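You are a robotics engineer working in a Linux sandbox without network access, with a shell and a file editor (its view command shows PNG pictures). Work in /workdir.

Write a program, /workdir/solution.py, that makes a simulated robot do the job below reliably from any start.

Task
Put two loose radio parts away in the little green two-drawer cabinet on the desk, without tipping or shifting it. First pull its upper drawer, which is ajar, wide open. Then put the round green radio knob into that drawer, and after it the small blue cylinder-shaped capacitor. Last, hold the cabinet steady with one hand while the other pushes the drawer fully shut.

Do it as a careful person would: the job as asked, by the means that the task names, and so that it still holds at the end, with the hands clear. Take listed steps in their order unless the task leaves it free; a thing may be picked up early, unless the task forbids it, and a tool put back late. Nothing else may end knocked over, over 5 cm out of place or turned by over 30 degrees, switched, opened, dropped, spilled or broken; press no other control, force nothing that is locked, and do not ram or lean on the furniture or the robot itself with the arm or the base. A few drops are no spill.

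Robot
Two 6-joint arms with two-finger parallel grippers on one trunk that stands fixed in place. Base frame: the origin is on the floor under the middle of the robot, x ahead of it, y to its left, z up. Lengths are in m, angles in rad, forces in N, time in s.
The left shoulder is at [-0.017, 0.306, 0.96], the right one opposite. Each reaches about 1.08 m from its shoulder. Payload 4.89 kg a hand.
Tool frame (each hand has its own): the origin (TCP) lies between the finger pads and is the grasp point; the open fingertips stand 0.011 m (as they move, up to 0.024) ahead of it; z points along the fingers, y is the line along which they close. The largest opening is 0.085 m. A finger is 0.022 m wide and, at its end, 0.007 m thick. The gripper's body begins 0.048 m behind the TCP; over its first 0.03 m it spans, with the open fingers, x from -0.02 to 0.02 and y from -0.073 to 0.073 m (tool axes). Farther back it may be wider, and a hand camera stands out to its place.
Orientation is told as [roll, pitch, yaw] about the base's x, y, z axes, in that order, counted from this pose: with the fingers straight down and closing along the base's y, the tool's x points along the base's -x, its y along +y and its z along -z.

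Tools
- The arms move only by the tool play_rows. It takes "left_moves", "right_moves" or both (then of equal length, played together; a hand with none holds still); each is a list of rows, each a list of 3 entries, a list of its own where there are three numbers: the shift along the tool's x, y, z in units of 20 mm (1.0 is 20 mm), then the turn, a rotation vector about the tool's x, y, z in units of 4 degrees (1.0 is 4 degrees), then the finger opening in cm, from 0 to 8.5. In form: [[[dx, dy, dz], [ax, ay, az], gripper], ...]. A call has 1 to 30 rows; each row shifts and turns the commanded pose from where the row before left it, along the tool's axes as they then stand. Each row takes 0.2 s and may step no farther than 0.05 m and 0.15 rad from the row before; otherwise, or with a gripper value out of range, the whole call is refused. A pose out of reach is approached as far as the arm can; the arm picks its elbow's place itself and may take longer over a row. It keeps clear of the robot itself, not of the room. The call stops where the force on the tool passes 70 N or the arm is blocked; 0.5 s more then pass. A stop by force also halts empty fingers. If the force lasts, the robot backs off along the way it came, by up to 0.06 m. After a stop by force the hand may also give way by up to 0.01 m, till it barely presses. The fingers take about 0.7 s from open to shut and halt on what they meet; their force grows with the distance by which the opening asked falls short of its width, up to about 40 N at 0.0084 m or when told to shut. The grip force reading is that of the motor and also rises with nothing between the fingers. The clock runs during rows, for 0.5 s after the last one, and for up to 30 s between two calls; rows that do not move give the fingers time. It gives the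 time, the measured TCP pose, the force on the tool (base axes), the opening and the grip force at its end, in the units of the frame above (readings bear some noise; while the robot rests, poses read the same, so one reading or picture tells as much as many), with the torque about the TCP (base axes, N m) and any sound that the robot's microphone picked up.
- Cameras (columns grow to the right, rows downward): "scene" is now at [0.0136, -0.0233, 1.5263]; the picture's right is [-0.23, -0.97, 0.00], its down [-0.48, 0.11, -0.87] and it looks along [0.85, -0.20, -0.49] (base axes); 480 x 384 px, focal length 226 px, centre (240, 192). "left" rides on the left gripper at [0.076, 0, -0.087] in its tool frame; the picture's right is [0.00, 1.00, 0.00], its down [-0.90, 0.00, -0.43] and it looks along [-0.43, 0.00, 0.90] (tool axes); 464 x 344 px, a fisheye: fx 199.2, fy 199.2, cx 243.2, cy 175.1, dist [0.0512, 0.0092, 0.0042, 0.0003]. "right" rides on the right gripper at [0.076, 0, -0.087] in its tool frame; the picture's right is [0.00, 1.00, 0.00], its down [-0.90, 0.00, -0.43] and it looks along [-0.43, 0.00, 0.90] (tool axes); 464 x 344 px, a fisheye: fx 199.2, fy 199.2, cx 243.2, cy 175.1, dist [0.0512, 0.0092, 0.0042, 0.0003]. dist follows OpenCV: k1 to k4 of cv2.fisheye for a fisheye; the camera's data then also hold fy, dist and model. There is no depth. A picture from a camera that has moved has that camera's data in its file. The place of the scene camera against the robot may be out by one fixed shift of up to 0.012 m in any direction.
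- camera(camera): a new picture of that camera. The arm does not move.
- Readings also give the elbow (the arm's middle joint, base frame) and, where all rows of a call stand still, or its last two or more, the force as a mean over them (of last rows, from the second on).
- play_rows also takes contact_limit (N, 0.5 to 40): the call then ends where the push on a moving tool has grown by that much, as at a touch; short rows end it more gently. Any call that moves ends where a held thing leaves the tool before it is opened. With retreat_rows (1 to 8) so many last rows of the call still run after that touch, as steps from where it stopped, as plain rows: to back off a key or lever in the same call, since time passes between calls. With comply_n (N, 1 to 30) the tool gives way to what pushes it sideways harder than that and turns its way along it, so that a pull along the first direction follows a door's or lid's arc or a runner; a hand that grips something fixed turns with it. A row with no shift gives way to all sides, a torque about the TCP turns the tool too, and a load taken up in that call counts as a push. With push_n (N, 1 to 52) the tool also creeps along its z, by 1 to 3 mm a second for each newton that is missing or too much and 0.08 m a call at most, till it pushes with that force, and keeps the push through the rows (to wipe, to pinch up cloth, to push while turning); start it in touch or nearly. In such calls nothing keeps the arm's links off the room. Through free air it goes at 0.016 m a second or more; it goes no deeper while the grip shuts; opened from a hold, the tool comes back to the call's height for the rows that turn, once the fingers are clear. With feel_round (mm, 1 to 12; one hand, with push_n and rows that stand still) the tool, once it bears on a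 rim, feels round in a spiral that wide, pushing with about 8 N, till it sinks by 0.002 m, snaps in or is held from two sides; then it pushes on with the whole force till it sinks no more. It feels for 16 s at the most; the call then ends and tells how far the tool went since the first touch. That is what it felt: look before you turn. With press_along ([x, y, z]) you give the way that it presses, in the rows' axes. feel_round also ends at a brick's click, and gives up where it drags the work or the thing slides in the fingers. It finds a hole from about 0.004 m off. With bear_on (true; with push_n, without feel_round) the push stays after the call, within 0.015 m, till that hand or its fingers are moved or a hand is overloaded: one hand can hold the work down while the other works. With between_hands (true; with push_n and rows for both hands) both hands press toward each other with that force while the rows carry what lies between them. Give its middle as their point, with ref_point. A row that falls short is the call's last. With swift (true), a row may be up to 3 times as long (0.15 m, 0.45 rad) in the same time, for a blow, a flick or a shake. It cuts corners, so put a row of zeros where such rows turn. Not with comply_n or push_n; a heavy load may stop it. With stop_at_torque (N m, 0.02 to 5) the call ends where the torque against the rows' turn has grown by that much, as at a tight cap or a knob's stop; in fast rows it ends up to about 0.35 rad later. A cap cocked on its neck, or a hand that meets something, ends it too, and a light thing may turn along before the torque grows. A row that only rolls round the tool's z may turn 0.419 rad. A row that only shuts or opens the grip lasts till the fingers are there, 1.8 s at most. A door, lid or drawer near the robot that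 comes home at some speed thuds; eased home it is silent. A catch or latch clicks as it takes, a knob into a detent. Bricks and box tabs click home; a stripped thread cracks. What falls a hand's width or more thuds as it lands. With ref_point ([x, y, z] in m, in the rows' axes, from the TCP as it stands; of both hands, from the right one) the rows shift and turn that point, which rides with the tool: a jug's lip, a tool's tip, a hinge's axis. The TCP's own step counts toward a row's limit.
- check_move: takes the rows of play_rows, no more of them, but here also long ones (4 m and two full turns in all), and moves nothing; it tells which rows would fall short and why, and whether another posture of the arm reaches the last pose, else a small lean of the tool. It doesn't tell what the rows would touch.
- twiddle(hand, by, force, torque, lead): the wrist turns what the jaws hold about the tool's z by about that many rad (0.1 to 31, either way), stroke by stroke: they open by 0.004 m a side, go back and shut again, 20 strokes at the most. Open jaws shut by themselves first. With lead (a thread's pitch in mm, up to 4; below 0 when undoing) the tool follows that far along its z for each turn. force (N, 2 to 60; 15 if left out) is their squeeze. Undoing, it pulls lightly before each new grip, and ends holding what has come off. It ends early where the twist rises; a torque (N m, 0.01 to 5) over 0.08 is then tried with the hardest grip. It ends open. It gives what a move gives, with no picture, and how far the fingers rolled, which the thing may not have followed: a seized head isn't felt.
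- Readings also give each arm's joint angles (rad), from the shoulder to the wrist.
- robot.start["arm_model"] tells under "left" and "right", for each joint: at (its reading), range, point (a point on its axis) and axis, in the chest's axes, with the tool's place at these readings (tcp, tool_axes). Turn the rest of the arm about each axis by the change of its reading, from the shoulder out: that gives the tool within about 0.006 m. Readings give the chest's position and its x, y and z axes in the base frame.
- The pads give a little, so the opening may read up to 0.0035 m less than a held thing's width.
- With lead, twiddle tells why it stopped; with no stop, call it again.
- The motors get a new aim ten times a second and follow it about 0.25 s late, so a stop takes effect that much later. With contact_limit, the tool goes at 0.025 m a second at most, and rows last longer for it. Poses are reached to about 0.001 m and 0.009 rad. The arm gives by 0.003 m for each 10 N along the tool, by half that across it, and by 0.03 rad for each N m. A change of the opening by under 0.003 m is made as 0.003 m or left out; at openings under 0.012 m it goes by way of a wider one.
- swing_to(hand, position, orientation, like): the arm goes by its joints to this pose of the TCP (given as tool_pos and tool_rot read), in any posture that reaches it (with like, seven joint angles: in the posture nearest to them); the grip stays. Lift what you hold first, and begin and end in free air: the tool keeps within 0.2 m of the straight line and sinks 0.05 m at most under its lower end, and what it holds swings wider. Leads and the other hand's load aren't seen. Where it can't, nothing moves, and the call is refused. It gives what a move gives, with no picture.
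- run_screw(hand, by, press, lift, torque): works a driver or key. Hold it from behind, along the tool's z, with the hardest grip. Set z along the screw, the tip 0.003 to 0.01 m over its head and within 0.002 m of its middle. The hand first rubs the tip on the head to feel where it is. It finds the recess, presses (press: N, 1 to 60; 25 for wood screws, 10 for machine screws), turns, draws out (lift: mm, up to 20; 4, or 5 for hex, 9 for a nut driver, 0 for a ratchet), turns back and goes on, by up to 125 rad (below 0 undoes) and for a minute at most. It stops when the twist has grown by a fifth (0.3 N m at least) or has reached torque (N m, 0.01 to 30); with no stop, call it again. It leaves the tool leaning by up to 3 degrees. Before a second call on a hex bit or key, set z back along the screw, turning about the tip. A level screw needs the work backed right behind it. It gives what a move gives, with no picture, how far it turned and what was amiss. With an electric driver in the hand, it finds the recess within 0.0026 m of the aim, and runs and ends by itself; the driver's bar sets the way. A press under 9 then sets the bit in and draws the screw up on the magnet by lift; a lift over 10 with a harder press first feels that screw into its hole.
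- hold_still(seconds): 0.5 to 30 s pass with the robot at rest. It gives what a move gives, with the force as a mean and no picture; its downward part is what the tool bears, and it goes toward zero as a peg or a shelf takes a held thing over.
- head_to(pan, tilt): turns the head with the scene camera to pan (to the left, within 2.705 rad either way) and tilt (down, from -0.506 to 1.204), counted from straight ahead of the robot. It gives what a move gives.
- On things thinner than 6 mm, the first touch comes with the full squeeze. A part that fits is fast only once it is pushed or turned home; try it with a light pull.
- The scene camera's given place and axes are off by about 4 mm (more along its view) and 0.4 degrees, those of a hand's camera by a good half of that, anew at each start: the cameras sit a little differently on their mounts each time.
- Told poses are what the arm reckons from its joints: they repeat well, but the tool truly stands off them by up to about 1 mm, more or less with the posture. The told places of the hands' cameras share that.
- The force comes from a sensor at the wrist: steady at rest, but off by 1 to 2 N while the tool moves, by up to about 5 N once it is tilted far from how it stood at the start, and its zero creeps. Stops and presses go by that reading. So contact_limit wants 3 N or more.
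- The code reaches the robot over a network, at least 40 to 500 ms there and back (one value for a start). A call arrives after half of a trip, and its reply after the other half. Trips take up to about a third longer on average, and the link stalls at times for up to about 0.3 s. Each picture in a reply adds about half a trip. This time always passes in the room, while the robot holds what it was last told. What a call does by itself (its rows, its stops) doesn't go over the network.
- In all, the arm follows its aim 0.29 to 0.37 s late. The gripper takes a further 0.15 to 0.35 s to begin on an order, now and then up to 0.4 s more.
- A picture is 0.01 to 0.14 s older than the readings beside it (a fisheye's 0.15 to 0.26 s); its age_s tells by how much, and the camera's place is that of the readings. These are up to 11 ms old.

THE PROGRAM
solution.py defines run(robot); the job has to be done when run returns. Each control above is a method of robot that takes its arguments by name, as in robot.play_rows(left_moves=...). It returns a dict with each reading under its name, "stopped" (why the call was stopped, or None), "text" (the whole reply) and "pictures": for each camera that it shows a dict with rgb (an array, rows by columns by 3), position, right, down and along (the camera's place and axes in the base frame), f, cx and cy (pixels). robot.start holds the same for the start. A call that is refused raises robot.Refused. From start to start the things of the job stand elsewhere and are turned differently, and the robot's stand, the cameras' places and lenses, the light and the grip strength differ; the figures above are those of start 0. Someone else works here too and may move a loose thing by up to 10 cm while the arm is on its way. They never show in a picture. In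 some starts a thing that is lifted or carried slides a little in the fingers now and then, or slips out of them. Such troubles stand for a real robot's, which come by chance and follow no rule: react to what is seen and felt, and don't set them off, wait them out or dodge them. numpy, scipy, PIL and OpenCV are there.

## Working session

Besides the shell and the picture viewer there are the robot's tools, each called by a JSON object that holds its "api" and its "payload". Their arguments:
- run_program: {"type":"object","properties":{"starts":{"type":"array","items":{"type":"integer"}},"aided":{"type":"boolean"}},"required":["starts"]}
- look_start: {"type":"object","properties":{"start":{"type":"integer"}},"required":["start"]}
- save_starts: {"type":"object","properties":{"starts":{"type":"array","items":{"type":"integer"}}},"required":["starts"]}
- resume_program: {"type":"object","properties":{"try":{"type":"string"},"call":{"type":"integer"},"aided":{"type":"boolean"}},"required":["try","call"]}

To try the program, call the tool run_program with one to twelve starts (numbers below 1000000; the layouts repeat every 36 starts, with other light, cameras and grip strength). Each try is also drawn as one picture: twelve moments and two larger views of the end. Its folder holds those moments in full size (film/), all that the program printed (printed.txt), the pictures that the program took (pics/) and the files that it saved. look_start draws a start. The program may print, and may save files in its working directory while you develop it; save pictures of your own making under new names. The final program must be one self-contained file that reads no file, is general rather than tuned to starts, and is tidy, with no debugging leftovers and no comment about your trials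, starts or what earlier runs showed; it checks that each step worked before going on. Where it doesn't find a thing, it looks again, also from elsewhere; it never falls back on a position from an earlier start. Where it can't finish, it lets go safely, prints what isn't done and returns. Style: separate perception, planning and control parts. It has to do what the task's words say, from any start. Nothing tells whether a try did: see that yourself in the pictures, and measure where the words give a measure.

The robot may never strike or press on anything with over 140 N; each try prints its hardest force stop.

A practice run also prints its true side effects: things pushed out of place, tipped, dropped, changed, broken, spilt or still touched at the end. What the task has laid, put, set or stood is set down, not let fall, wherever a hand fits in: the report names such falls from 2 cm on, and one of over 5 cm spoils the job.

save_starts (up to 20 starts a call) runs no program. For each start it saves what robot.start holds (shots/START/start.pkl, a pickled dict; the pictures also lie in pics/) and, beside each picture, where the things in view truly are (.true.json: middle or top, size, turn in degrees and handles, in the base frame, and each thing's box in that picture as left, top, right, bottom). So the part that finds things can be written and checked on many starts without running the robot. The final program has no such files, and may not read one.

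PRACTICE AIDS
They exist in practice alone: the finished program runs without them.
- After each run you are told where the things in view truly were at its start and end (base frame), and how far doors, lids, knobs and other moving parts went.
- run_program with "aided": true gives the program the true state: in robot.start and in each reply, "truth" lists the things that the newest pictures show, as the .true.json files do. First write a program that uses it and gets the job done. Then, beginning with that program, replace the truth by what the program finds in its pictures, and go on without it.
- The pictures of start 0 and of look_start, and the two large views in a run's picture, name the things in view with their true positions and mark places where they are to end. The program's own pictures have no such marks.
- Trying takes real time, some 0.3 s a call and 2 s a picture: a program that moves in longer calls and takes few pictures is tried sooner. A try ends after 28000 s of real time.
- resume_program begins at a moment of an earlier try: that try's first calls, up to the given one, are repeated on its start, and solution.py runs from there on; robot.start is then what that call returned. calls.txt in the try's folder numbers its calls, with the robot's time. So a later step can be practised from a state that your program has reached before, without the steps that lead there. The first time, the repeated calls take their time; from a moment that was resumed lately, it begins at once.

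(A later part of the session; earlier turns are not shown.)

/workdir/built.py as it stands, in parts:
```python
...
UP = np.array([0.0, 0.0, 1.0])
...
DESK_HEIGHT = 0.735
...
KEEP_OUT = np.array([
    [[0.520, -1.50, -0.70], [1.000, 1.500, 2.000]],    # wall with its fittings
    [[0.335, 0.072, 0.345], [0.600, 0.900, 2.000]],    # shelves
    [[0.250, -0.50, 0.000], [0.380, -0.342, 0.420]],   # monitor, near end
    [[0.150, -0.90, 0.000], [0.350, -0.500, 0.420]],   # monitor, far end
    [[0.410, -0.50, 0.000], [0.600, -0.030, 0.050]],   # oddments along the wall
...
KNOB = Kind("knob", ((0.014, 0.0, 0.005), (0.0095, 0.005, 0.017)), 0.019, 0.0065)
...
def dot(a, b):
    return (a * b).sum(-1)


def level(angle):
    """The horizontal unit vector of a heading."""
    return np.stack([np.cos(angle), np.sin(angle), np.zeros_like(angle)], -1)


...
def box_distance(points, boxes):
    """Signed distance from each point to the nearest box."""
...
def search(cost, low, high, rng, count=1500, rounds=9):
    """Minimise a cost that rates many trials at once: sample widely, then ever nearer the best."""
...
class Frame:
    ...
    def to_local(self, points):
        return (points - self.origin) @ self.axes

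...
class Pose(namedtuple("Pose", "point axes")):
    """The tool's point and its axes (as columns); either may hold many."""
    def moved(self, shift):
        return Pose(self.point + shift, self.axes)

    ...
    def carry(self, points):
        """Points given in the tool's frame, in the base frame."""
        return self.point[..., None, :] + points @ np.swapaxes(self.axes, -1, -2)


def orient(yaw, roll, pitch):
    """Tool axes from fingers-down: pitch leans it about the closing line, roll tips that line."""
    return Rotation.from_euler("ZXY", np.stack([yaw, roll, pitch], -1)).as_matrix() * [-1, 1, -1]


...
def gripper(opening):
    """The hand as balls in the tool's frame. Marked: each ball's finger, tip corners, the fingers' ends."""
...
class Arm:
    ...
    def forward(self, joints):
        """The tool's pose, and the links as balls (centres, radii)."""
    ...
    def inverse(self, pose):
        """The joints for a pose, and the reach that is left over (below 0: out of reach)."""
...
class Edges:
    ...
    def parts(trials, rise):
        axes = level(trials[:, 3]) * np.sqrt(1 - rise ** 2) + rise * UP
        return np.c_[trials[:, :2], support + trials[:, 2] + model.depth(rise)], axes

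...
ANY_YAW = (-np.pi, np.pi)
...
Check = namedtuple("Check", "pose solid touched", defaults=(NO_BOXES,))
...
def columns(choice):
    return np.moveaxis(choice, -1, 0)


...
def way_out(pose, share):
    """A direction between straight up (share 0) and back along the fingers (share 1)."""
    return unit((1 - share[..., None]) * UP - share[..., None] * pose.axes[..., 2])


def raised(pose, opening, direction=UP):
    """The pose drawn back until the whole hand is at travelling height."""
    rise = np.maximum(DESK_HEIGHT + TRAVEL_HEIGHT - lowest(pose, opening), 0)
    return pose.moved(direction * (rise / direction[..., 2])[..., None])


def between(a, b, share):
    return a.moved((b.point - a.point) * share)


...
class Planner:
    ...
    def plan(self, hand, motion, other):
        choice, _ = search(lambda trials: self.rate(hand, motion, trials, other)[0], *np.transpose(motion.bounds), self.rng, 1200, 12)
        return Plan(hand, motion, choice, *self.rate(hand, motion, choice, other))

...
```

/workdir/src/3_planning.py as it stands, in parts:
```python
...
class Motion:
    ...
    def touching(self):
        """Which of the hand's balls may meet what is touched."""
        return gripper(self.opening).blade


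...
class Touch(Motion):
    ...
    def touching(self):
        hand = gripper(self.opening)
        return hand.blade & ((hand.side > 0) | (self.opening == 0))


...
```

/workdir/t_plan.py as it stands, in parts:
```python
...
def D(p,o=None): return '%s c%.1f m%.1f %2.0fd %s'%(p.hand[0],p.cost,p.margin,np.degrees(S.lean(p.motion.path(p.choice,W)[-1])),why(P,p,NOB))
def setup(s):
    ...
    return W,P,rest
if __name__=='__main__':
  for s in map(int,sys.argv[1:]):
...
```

```bash
cd /workdir; cat > t_drag.py <<'E'
import t_plan as T,sys,numpy as np,time
from dev import why
S=T.S
from built import *
class Drag(Touch):
    bounds = (ANY_YAW, (-1.3, 1.3), (-1.3, 1.3), (-0.004, 0.004), (-0.004, 0.004), (0, 1), (0.02,0.2), ANY_YAW, (0.03, 0.16))
    def __init__(self, part, opening):
        super().__init__(opening); self.part=part
    def path(self, choice, world):
        yaw, roll, pitch, x, y, share, back, heading, length = columns(choice)
        axes, hand, tips = orient(yaw, roll, pitch), gripper(self.opening), self.touching()
        balls = hand.centres[tips] @ np.swapaxes(axes, -1, -2) - hand.radii[tips, None] * UP
        tip = np.take_along_axis(balls, balls[..., 2].argmin(-1)[..., None, None], -2)[..., 0, :]
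        touch = Pose(self.part.centre + np.stack([x, y, np.full_like(x, self.part.height/2)], -1) - tip, axes)
        over = touch.moved(0.008*UP); clear=over.moved(back[...,None]*way_out(over,share))
        end = touch.moved(length[...,None]*level(heading))
        return [raised(clear,self.opening), clear, over, touch, end]
    def checks(self, path, world):
        above, clear, over, touch, end = path
        poses = touch, between(over,clear,.25),between(over,clear,.5), clear, between(clear,above,.3), between(clear,above,.65), above, between(touch,end,.5), end
        return [Check(p, world.cabinet.boxes) for p in poses]
    def dislike(self, choice, path, joints, world):
        x,y=columns(choice)[3:5]
        end=self.part.centre+path[4].point-path[3].point
        return 100*np.hypot(x,y)+20*np.maximum(np.linalg.norm(end-T.P.arms['right'].base,axis=-1)-.9,0)
if __name__=='__main__':
  for s in map(int,sys.argv[1:]):
    W,P,rest=T.setup(s); a=P.arms['right']
    for over in (False,True):
        a.over=over
        for o in (0.,0.04,0.085):
            p=P.plan('right',Drag(W.parts[S.KNOB],o),rest['left'])
            pa=p.motion.path(p.choice,W); j=a.inverse(pa[3])[0]
            print(s,'over' if over else 'norm',p.motion.opening,T.D(p),p.choice.round(3),j.round(2),W.desk.to_local(W.parts[KNOB].centre+pa[4].point-pa[3].point)[:2].round(2),flush=True)
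E
export OMP_NUM_THREADS=1 OPENBLAS_NUM_THREADS=1; (timeout 550 python t_drag.py 9 11 12 14 > /tmp/a.txt &  timeout 550 python t_drag.py 22 27 31 33 > /tmp/b.txt; wait); cat /tmp/a.txt /tmp/b.txt
```

```text
9 norm 0.0 r c141.5 m-2.0 63d cabH-2.0,cabL-1.4,deskL0.0 [ 0.007 -0.743 -0.911 -0.001  0.004  0.767  0.181 -3.127  0.04 ] [ 0.27  1.46  0.66  3.09  2.22 -0.47] [0.39 0.06]
9 norm 0.04 r c134.3 m-2.3 57d deskH-2.3,cabL-0.8,cabH0.1 [-2.064  0.992  0.007 -0.003  0.002  0.734  0.198  2.979  0.058] [0.27 1.43 0.71 2.99 2.18 2.05] [0.37 0.07]
9 norm 0.085 r c209.4 m-2.6 57d cabH-2.6,deskH-2.5,deskL-0.2 [-2.941  0.463  0.922  0.002 -0.     0.853  0.153  2.944  0.14 ] [0.21 1.41 0.81 3.19 1.86 2.77] [0.29 0.09]
9 over 0.0 r c197.9 m-4.7 59d reach-4.7,furnH-0.9,joint0.3 [ 0.633 -1.031  0.059  0.002  0.001  0.552  0.188  1.934  0.062] [-2.53 -1.64  0.    1.58 -0.54  0.05] [0.41 0.12]
9 over 0.04 r c158.7 m-2.4 52d furnH-2.4,reach-1.6,furnL-0.0 [ 2.049 -0.297  0.865  0.003  0.003  0.647  0.194  2.172  0.037] [-2.56 -1.63  0.    1.34 -0.68 -1.42] [0.41 0.09]
9 over 0.085 r c233.0 m-3.2 56d reach-3.2,furnH-2.7,furnL-0.6 [ 1.994 -0.444  0.894 -0.004  0.002  0.648  0.148  2.137  0.059] [-2.56 -1.64  0.    1.25 -0.62 -1.33] [0.4  0.11]
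11 norm 0.0 r c94.4 m-2.6 49d cabL-2.6,reach0.7,furnH0.7 [-2.342  0.166  0.851  0.001  0.001  0.466  0.136  3.005  0.053] [-0.08  1.62  0.14  2.47  1.04  2.39] [0.47 0.03]
11 norm 0.04 r c73.4 m-2.0 43d cabL-2.0,deskH1.0 [-2.193  0.148  0.74  -0.004 -0.003  0.686  0.129  2.801  0.034] [-0.07  1.52  0.26  2.33  1.03  2.23] [0.49 0.03]
11 norm 0.085 r c83.1 m-2.2 45d cabL-2.2,furnH0.5,deskH0.8 [-2.125  0.093  0.774 -0.003  0.004  0.969  0.117 -3.031  0.042] [-0.06  1.53  0.27  2.3   0.95  2.19] [0.48 0.02]
11 over 0.0 r c47.7 m-0.6 36d reach-0.6,furnH0.1,joint0.3 [ 0.35  -0.24  -0.594 -0.004 -0.002  0.174  0.2   -1.439  0.03 ] [-2.79 -1.62  0.    0.91 -1.37 -0.14] [ 0.52 -0.01]
11 over 0.04 r c57.5 m-0.5 37d reach-0.5,furnH-0.4,joint0.4 [ 0.026 -0.096 -0.644 -0.002  0.003  0.149  0.193 -1.402  0.03 ] [-2.79 -1.63  0.    0.92 -1.3   0.21] [ 0.52 -0.01]
11 over 0.085 r c165.3 m-3.7 32d reach-3.7,furnH-0.7,joint0.2 [-0.036 -0.063 -0.559 -0.004  0.003  0.674  0.055  1.972  0.074] [-2.82 -1.61  0.    1.01 -1.33  0.27] [0.49 0.09]
12 norm 0.0 r c26.8 m-0.3 60d furnH-0.3,deskL0.3,cabL0.6 [ 1.502 -1.037  0.093 -0.004  0.004  0.757  0.187  3.14   0.152] [ 0.18  1.47  0.62  3.1   1.88 -1.44] [0.33 0.08]
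12 norm 0.04 r c36.8 m-0.7 62d furnH-0.7,deskL0.4,cabL0.6 [ 0.695 -0.956 -0.638 -0.004  0.001  0.871  0.199  3.053  0.136] [ 0.18  1.49  0.55  3.12  1.85 -1.02] [0.35 0.09]
12 norm 0.085 r c41.7 m-0.8 63d furnH-0.8,cabL0.5,deskL0.6 [ 0.208 -0.736 -0.915 -0.004 -0.003  0.727  0.176  2.98   0.106] [ 0.17  1.54  0.45  3.04  1.96 -0.64] [0.38 0.1 ]
12 over 0.0 r c47.2 m-0.4 33d furnH-0.4,reach-0.2,joint0.4 [ 2.27  -0.581  0.008 -0.004  0.001  0.219  0.195  1.803  0.03 ] [-2.83 -1.61  0.    0.98 -1.77 -1.9 ] [0.47 0.11]
12 over 0.04 r c135.5 m-2.4 33d furnH-2.4,reach-0.6,furnL-0.3 [ 1.132 -0.441 -0.392 -0.002 -0.002  0.298  0.163  1.87   0.09 ] [-2.78 -1.6   0.    0.96 -1.55 -0.86] [0.45 0.17]
12 over 0.085 r c54.1 m-0.6 26d furnH-0.6,furnL0.1,joint0.2 [-0.151  0.134 -0.428 -0.004  0.003  0.3    0.197 -1.385  0.03 ] [-2.78 -1.62  0.05  1.13 -1.48  0.52] [0.49 0.05]
14 norm 0.0 r c225.1 m-6.1 59d cabL-6.1,reach-0.3,furnL0.4 [ 1.783 -1.017 -0.164 -0.002  0.002  0.623  0.104  3.139  0.041] [-0.    1.75  0.    2.74  1.23 -1.69] [0.51 0.04]
14 norm 0.04 r c251.2 m-5.7 56d cabL-5.7,reach-1.5,furnH0.1 [-2.431  0.259  0.955  0.002  0.003  0.608  0.15  -2.687  0.041] [-0.01  1.74  0.    2.64  1.13  2.5 ] [0.51 0.02]
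14 norm 0.085 r c261.6 m-4.5 55d cabL-4.5,reach-2.7,furnH0.0 [-2.287  0.174  0.952  0.002 -0.002  0.523  0.126 -2.872  0.03 ] [-0.04  1.73  0.    2.54  0.96  2.42] [0.52 0.03]
14 over 0.0 r c230.8 m-2.8 47d reach-2.8,joint-1.4,furnH-1.3 [ 0.072 -0.024 -0.827 -0.002 -0.001  0.172  0.2    1.915  0.035] [-2.78 -1.68  0.    0.66 -1.34  0.18] [0.54 0.07]
14 over 0.04 r c285.7 m-3.1 46d reach-3.1,furnH-1.9,joint-1.6 [-2.551  0.298  0.762  0.002 -0.     0.204  0.136  1.855  0.038] [-2.8  -1.69  0.    0.65 -1.53  2.76] [0.54 0.08]
14 over 0.085 r c327.3 m-4.9 44d reach-4.9,cabL-2.2,joint-1.4 [-2.483  0.152  0.749  0.002 -0.004  0.286  0.197 -1.484  0.033] [-2.82 -1.68  0.    0.71 -1.69  2.79] [0.55 0.01]
22 norm 0.0 r c139.0 m-4.1 29d cabL-4.1,reach0.4,furnH0.5 [-1.222  0.504  0.083  0.     0.     0.56   0.11  -2.852  0.039] [-0.02  1.55  0.09  2.08  1.32  1.24] [ 0.46 -0.01]
22 norm 0.04 r c103.7 m-2.7 23d cabL-2.7,deskH0.2,reach0.4 [-1.688  0.307  0.272 -0.004  0.     0.987  0.127 -2.776  0.031] [-0.02  1.53  0.09  1.95  1.33  1.67] [ 0.47 -0.01]
22 norm 0.085 r c123.6 m-3.5 26d cabL-3.5,deskH0.4,reach0.4 [-1.98   0.135  0.435  0.002 -0.001  0.992  0.097 -2.949  0.084] [-0.03  1.54  0.09  1.92  1.22  1.98] [ 0.41 -0.01]
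22 over 0.0 r c161.2 m-3.0 29d cabL-3.0,furnH-0.5,reach-0.5 [ 2.177 -0.402  0.326  0.001 -0.001  0.419  0.125 -1.438  0.03 ] [-2.8  -1.59  0.    1.08 -1.36 -1.82] [ 0.5  -0.03]
22 over 0.04 r c139.7 m-1.5 35d cabL-1.5,reach-1.2,furnH-0.4 [ 1.198 -0.591 -0.132  0.002 -0.002  0.374  0.106  1.836  0.054] [-2.79 -1.6   0.    0.99 -1.3  -0.96] [0.48 0.05]
22 over 0.085 r c215.6 m-3.3 18d cabL-3.3,furnH-1.1,deskH-0.8 [-1.728  0.265  0.18   0.001  0.004  0.744  0.191 -1.471  0.128] [-2.83 -1.58  0.    1.24 -1.61  2.03] [ 0.51 -0.13]
27 norm 0.0 r c6.1 m0.4 60d furnH0.4,deskL0.6,cabL0.9 [ 1.716 -0.921  0.598 -0.002  0.004  0.918  0.135  3.142  0.133] [ 0.24  1.46  0.61  2.95  2.24 -1.5 ] [0.31 0.04]
27 norm 0.04 r c7.9 m0.3 63d furnH0.3,deskL0.6,cabL0.7 [ 0.011 -0.812 -0.845 -0.004  0.001  0.514  0.183  3.139  0.124] [ 0.23  1.48  0.58  2.99  2.26 -0.52] [0.32 0.04]
27 norm 0.085 r c8.4 m0.2 65d furnH0.2,cabL0.7,deskL0.7 [-0.184 -0.774 -0.928 -0.002 -0.     0.602  0.199  2.984  0.16 ] [ 0.23  1.52  0.48  2.92  2.35 -0.4 ] [0.29 0.07]
27 over 0.0 r c5.0 m0.8 19d reach0.8,furnH0.9 [ 2.449 -0.304  0.133 -0.002 -0.001  0.652  0.193 -1.41   0.036] [-2.81 -1.62  0.15  1.34 -1.61 -2.09] [0.45 0.01]
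27 over 0.04 r c5.3 m0.7 23d reach0.7 [ 0.796 -0.174 -0.365  0.004 -0.003  0.416  0.192  1.761  0.03 ] [-2.82 -1.63  0.13  1.24 -1.59 -0.5 ] [0.44 0.07]
27 over 0.085 r c11.0 m0.4 25d joint0.4,reach0.4,furnH0.6 [ 0.786 -0.224 -0.384 -0.003 -0.001  0.406  0.155  1.754  0.03 ] [-2.83 -1.62  0.09  1.17 -1.56 -0.52] [0.44 0.07]
31 norm 0.0 r c16.2 m0.1 62d furnH0.1,deskL0.3,cabL0.5 [ 1.624 -0.981  0.552 -0.004  0.004  0.996  0.158  3.114  0.153] [ 0.24  1.51  0.52  2.94  2.27 -1.43] [0.3  0.04]
31 norm 0.04 r c23.4 m-0.2 65d furnH-0.2,deskL0.3,cabL0.4 [-0.135 -0.776 -0.926 -0.004 -0.002  0.997  0.187 -3.14   0.16 ] [ 0.24  1.55  0.44  2.93  2.32 -0.43] [0.3  0.04]
31 norm 0.085 r c19.6 m-0.1 65d furnH-0.1,cabL0.5,deskL0.7 [-0.338 -0.742 -0.97  -0.004 -0.004  0.975  0.2    3.123  0.159] [ 0.24  1.61  0.28  2.75  2.45 -0.26] [0.3  0.04]
31 over 0.0 r c69.6 m-1.7 20d cabL-1.7,reach0.4,furnH0.5 [ 2.132 -0.348 -0.007  0.001  0.001  0.611  0.169 -1.418  0.051] [-2.81 -1.6   0.09  1.29 -1.66 -1.79] [ 0.46 -0.01]
31 over 0.04 r c43.5 m-0.4 18d furnH-0.4,furnL-0.0,cabL0.1 [-0.442  0.117 -0.301  0.004  0.001  0.729  0.166  1.794  0.033] [-2.79 -1.62  0.14  1.37 -1.44  0.79] [0.45 0.07]
31 over 0.085 r c114.8 m-2.2 24d furnH-2.2,furnL-0.3,reach0.2 [-2.967 -0.17   0.385 -0.     0.003  0.46   0.149  1.826  0.077] [-2.77 -1.64  0.12  1.22 -1.65 -2.9 ] [0.44 0.11]
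33 norm 0.0 r c2.3 m0.9 60d cabL0.9 [ 2.922 -0.959  0.507 -0.002 -0.002  0.568  0.128 -2.483  0.081] [-0.33  1.28  0.99  2.94  0.7  -2.66] [ 0.31 -0.18]
33 norm 0.04 r c3.1 m0.8 64d furnL0.8,cabL0.9 [ 2.036 -1.091 -0.351 -0.001 -0.003  0.292  0.084 -2.481  0.078] [-0.34  1.3   0.94  2.89  0.58 -2.23] [ 0.31 -0.18]
33 norm 0.085 r c7.4 m0.5 69d cabL0.5,furnL0.6,deskL0.7 [ 3.135 -1.126  0.618 -0.004 -0.003  0.     0.197 -2.477  0.08 ] [-0.34  1.35  0.85  2.92  0.49 -2.63] [ 0.31 -0.18]
33 over 0.0 r c182.1 m-3.1 15d joint-3.1,reach-0.9,cabL-0.8 [ 2.513 -0.249  0.061  0.001  0.002  0.927  0.109 -1.509  0.07 ] [-3.   -1.72  0.38  1.59 -1.71 -2.35] [ 0.38 -0.2 ]
33 over 0.04 r c173.1 m-2.6 20d reach-2.6,cabH-1.7,cabL-0.1 [ 2.643  0.156  0.313 -0.002 -0.002  0.738  0.2    1.595  0.102] [-2.87 -1.65  0.24  1.61 -1.24 -2.41] [ 0.37 -0.03]
33 over 0.085 r c95.7 m-1.5 17d cabL-1.5,joint-0.7,cabH0.3 [ 1.3   -0.302  0.035  0.002 -0.003  0.69   0.192 -1.741  0.03 ] [-2.96 -1.59  0.1   1.39 -1.41 -1.13] [ 0.37 -0.16]
```

```bash
cd /workdir; cat > t_bound.py <<'E'
import t_plan as T,sys,numpy as np,time
S=T.S
from built import *
from scipy.optimize import differential_evolution as de
LIM=np.array([[-2.967,-1.658,0.06,-1.15,-2.967,-3.05],[2.967,1.954,2.86,4.76,2.967,3.05]])
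def inv(a,pose,over,flip):
    x, z = pose.axes[..., 0], pose.axes[..., 2]
    head = pose.point - a.tool * z - a.base
    swing = np.arcsin(np.clip(a.offset / np.hypot(head[..., 0], head[..., 1]), -1, 1))
    heading = np.arctan2(head[..., 1], head[..., 0]) - a.side * (np.pi - swing if over else swing)
    out = level(heading); f=over^flip
    droop = np.arctan2(-dot(z, out), -z[..., 2]) - np.pi*f
    neck = np.cos(droop)[..., None] * out - np.sin(droop)[..., None] * UP
    ahead, above = dot(head - a.neck * neck, out), (head - a.neck * neck)[..., 2]
    span = np.hypot(ahead, above)
    bend = np.arccos(np.clip((span ** 2 - a.upper ** 2 - a.fore ** 2) / (2 * a.upper * a.fore), -1, 1))
    lift = np.arctan2(ahead, above) - np.arctan2(a.fore * np.sin(bend), a.upper + a.fore * np.cos(bend))
    turn = (-1 if f else 1)*np.arccos(np.clip(dot(z, a.side * np.cross(UP, out)), -1, 1))
    spin = np.arctan2(-a.side * dot(x, np.cross(z, neck)), -dot(x, neck))
    nod=(lift+bend-droop+1.3)%(2*np.pi)-1.3
    return np.stack([a.side * heading, lift, bend, nod, turn, spin], -1), a.upper + a.fore - span
NM='reach lift pan nod furnL furnH deskL deskH cabL cabH'.split()
def M(c,o,over,flip):
    yaw,roll,pitch,x,y=c; part=W.parts[KNOB]; h=gripper(o)
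    axes=orient(yaw,roll,pitch); tips=h.blade
    balls = h.centres[tips] @ np.swapaxes(axes, -1, -2) - h.radii[tips, None] * UP
    tip = np.take_along_axis(balls, balls[..., 2].argmin(-1)[..., None, None], -2)[..., 0, :]
    pose=Pose(part.centre+np.stack([x,y,np.full_like(x,.0085)],-1)-tip,axes)
    j,sp=inv(a,pose,over,flip); _,(L,r)=a.forward(j); B=pose.carry(h.centres)
    g=lambda f,b,p,s:(box_distance(f.to_local(p),b)-s).min(-1)
    return np.stack([(sp-.0004)*5,(j[...,1]-LIM[0,1])*.8,(j[...,0]-LIM[0,0]),np.minimum(j[...,3]-LIM[0,3],LIM[1,3]-j[...,3]),g(W.desk,KEEP_OUT,L,r),g(W.desk,KEEP_OUT,B,h.radii),(L[...,2]-r).min(-1)-DESK_HEIGHT,(B[...,2]-h.radii).min(-1)-DESK_HEIGHT,g(W.cabinet,W.cabinet.boxes,L,r),g(W.cabinet,W.cabinet.boxes,B,h.radii)],-1)*1e3,j,pose
if __name__=='__main__':
  for s in map(int,sys.argv[1:]):
    W,P,rest=T.setup(s); a=P.arms['right']
    for over,flip in ((0,0),(0,1),(1,0),(1,1)):
        best=[]
        for o in (0.,0.045,0.085):
          for k in range(2):
            c,v=search(lambda t:-M(t.T,o,over,flip)[0].min(-1),[-np.pi,-1.5,-1.5,-.004,-.004],[np.pi,1.5,1.5,.004,.004],T.rng,4000,24)
            best.append((v,o,c))
        v,o,c=min(best,key=lambda b:b[0]); m,j,pose=M(c,o,over,flip)
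        print(s,'over' if over else 'norm','flip' if flip else '    ','%.1f mm'%-v,o,[round(-b[0]) for b in best],' '.join('%s%.0f'%(NM[i],m[i]) for i in np.argsort(m)[:4]),'z',pose.axes[:,2].round(2),j.round(2),flush=True)
E
export OMP_NUM_THREADS=1 OPENBLAS_NUM_THREADS=1; (timeout 570 python t_bound.py 9 11 12 14 > /tmp/a.txt &  timeout 570 python t_bound.py 22 27 31 33 > /tmp/b.txt; wait); cat /tmp/a.txt /tmp/b.txt
```

```text
9 norm      -8.1 mm 0.0 [-8, -8, -14, -14, -17, -17] cabH-8 deskL-8 cabL-8 deskH2 z [ 0.82 -0.35 -0.44] [0.26 1.45 0.72 3.18 2.16 2.  ]
9 norm flip -15.6 mm 0.0 [-16, -17, -17, -17, -17, -17] cabL-16 deskH-16 cabH-16 deskL-3 z [ 0.97 -0.23 -0.07] [ 0.22  1.29  0.79  0.43 -2.02 -0.76]
9 over      -4.4 mm 0.0 [-4, -6, -13, -10, -7, -7] furnH-4 lift-4 reach-2 deskH-1 z [ 0.48 -0.77 -0.41] [-2.51 -1.66  0.    1.64 -0.43  0.06]
9 over flip -5.5 mm 0.085 [-9, -7, -6, -9, -8, -6] cabH-6 furnH-5 reach-5 deskH-2 z [ 0.9  -0.44 -0.04] [-2.54 -1.63  0.    3.17  0.52 -1.72]
11 norm      -8.0 mm 0.045 [-11, -11, -9, -8, -10, -11] cabL-8 furnH-8 reach-8 furnL5 z [ 0.44  0.74 -0.51] [-0.14  1.71  0.    2.29  0.65  2.33]
11 norm flip -15.8 mm 0.045 [-22, -22, -16, -16, -17, -17] cabL-16 furnH-8 deskH-4 furnL28 z [ 0.96  0.25 -0.15] [-0.02  1.47  0.32  0.06 -1.29 -1.16]
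11 over      0.2 mm 0.0 [0, 0, 0, 0, -1, -1] reach0 lift0 cabL11 deskH16 z [ 0.59 -0.01 -0.81] [-2.8  -1.66  0.07  0.95 -1.36 -1.47]
11 over flip 3.6 mm 0.045 [2, 2, 3, 4, 1, 3] reach4 lift4 furnH4 deskH5 z [ 0.97  0.13 -0.21] [-2.77 -1.65  0.1   3.38  1.34 -2.11]
12 norm      -0.5 mm 0.0 [0, -1, -3, -3, -7, -7] furnH-0 deskL-0 cabL-0 deskH7 z [ 0.87 -0.14 -0.48] [ 0.17  1.47  0.63  3.16  1.87 -1.54]
12 norm flip 3.4 mm 0.045 [-2, -1, 3, 3, 2, 2] furnH3 cabL3 reach3 deskH6 z [ 0.96 -0.04 -0.27] [ 0.16  1.53  0.1  -0.22 -1.76  1.9 ]
12 over      5.9 mm 0.085 [5, 5, 3, 2, 4, 6] reach6 furnH6 lift6 deskH16 z [ 0.44 -0.07 -0.9 ] [-2.76 -1.65  0.12  1.21 -1.34  0.5 ]
12 over flip 10.9 mm 0.045 [8, 9, 11, 11, 10, 10] lift11 reach11 deskH11 furnH14 z [ 0.91  0.24 -0.33] [-2.74 -1.64  0.16  3.57  1.43 -1.82]
14 norm      -40.2 mm 0.045 [-42, -42, -40, -40, -44, -44] cabL-40 reach-40 furnH-16 deskH2 z [ 0.63  0.56 -0.54] [-0.06  1.73  0.    2.57  0.93 -0.5 ]
14 norm flip -52.0 mm 0.0 [-52, -52, -54, -54, -71, -71] reach-52 cabL-52 furnH-28 deskH-27 z [ 0.93  0.36 -0.04] [-0.04  1.68  0.    0.07 -1.17  1.02]
14 over      -26.2 mm 0.045 [-26, -26, -26, -27, -34, -34] reach-26 lift-26 cabL-5 furnH2 z [ 0.75 -0.07 -0.66] [-2.77 -1.69  0.    0.65 -1.23  0.31]
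14 over flip -20.4 mm 0.0 [-21, -20, -21, -21, -71, -71] reach-20 deskH-20 cabL-12 lift-12 z [ 0.98  0.2  -0.05] [-2.79 -1.67  0.    3.09  1.42 -0.86]
22 norm      -24.7 mm 0.085 [-30, -31, -31, -30, -26, -25] cabL-25 reach-25 furnH14 deskH16 z [ 0.23  0.35 -0.91] [-0.03  1.57  0.    1.81  1.2  -0.97]
22 norm flip -28.1 mm 0.045 [-33, -29, -28, -28, -29, -29] cabL-28 reach-28 deskH14 furnH18 z [ 0.92  0.12 -0.37] [ 0.    1.56  0.   -0.39 -1.46 -1.26]
22 over      5.3 mm 0.0 [5, 5, 4, 3, 4, 4] reach5 lift5 cabL5 deskH16 z [ 0.49 -0.22 -0.84] [-2.75 -1.65  0.12  1.2  -1.17 -1.1 ]
22 over flip 8.9 mm 0.085 [7, 7, 9, 9, 9, 8] reach9 lift9 furnH9 deskH9 z [ 0.97  0.06 -0.24] [-2.75 -1.65  0.15  3.47  1.26  1.08]
27 norm      11.5 mm 0.085 [11, 11, 8, 10, 11, 11] cabL11 reach12 deskH16 furnH17 z [ 0.16 -0.26 -0.95] [ 0.12  1.46  0.16  1.76  1.86 -2.01]
27 norm flip 14.2 mm 0.0 [14, 14, 14, 14, 14, 14] deskH14 furnH14 cabL14 reach14 z [ 0.9  -0.3  -0.33] [ 0.2   1.51  0.18 -0.27 -2.07 -0.44]
27 over      16.5 mm 0.0 [16, 16, 16, 16, 16, 16] deskH16 reach17 lift17 furnL29 z [ 0.29  0.03 -0.96] [-2.79 -1.64  0.19  1.41 -1.5  -1.51]
27 over flip 16.5 mm 0.0 [16, 16, 16, 16, 16, 16] deskH16 reach18 lift18 cabL29 z [ 0.85  0.1  -0.52] [-2.74 -1.64  0.2   3.85  1.33  1.21]
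31 norm      4.1 mm 0.0 [4, 4, 1, 1, 2, 2] furnH4 deskL4 cabL4 deskH5 z [ 0.74 -0.48 -0.47] [ 0.24  1.51  0.54  2.96  2.27 -1.19]
31 norm flip 6.8 mm 0.085 [1, 1, 6, 6, -1, 7] furnH7 cabL7 deskH7 reach7 z [ 0.83 -0.56 -0.08] [ 0.23  1.57  0.13  0.02 -2.39 -0.49]
31 over      16.5 mm 0.045 [16, 16, 16, 16, 16, 16] deskH16 reach17 furnL17 furnH18 z [ 0.3  -0.18 -0.94] [-2.75 -1.64  0.19  1.48 -1.29  0.9 ]
31 over flip 16.5 mm 0.0 [16, 16, 16, 16, 16, 16] deskH16 reach17 lift17 cabL21 z [ 0.86  0.12 -0.5 ] [-2.74 -1.64  0.19  3.8   1.34 -0.54]
33 norm      16.5 mm 0.0 [16, 16, 16, 16, 10, 14] deskH16 furnL17 cabH17 cabL17 z [ 0.59  0.67 -0.46] [-0.35  1.31  0.93  2.86  0.6  -3.07]
33 norm flip 13.8 mm 0.085 [3, 3, 7, 7, 14, 14] furnL14 cabH14 deskH14 cabL26 z [ 0.83  0.52 -0.18] [-0.35  1.39  0.46 -0.   -0.69 -0.7 ]
33 over      4.3 mm 0.0 [4, 4, 1, 3, 3, 3] reach4 cabH4 lift4 cabL5 z [ 0.23 -0.75 -0.62] [-2.74 -1.65  0.11  1.72 -0.68 -2.71]
33 over flip -5.8 mm 0.085 [-15, -15, -13, -12, -11, -6] deskH-6 cabH-6 reach-6 furnH-4 z [ 0.78 -0.63 -0.07] [-2.69 -1.65  0.    3.22  0.45  0.42]
```

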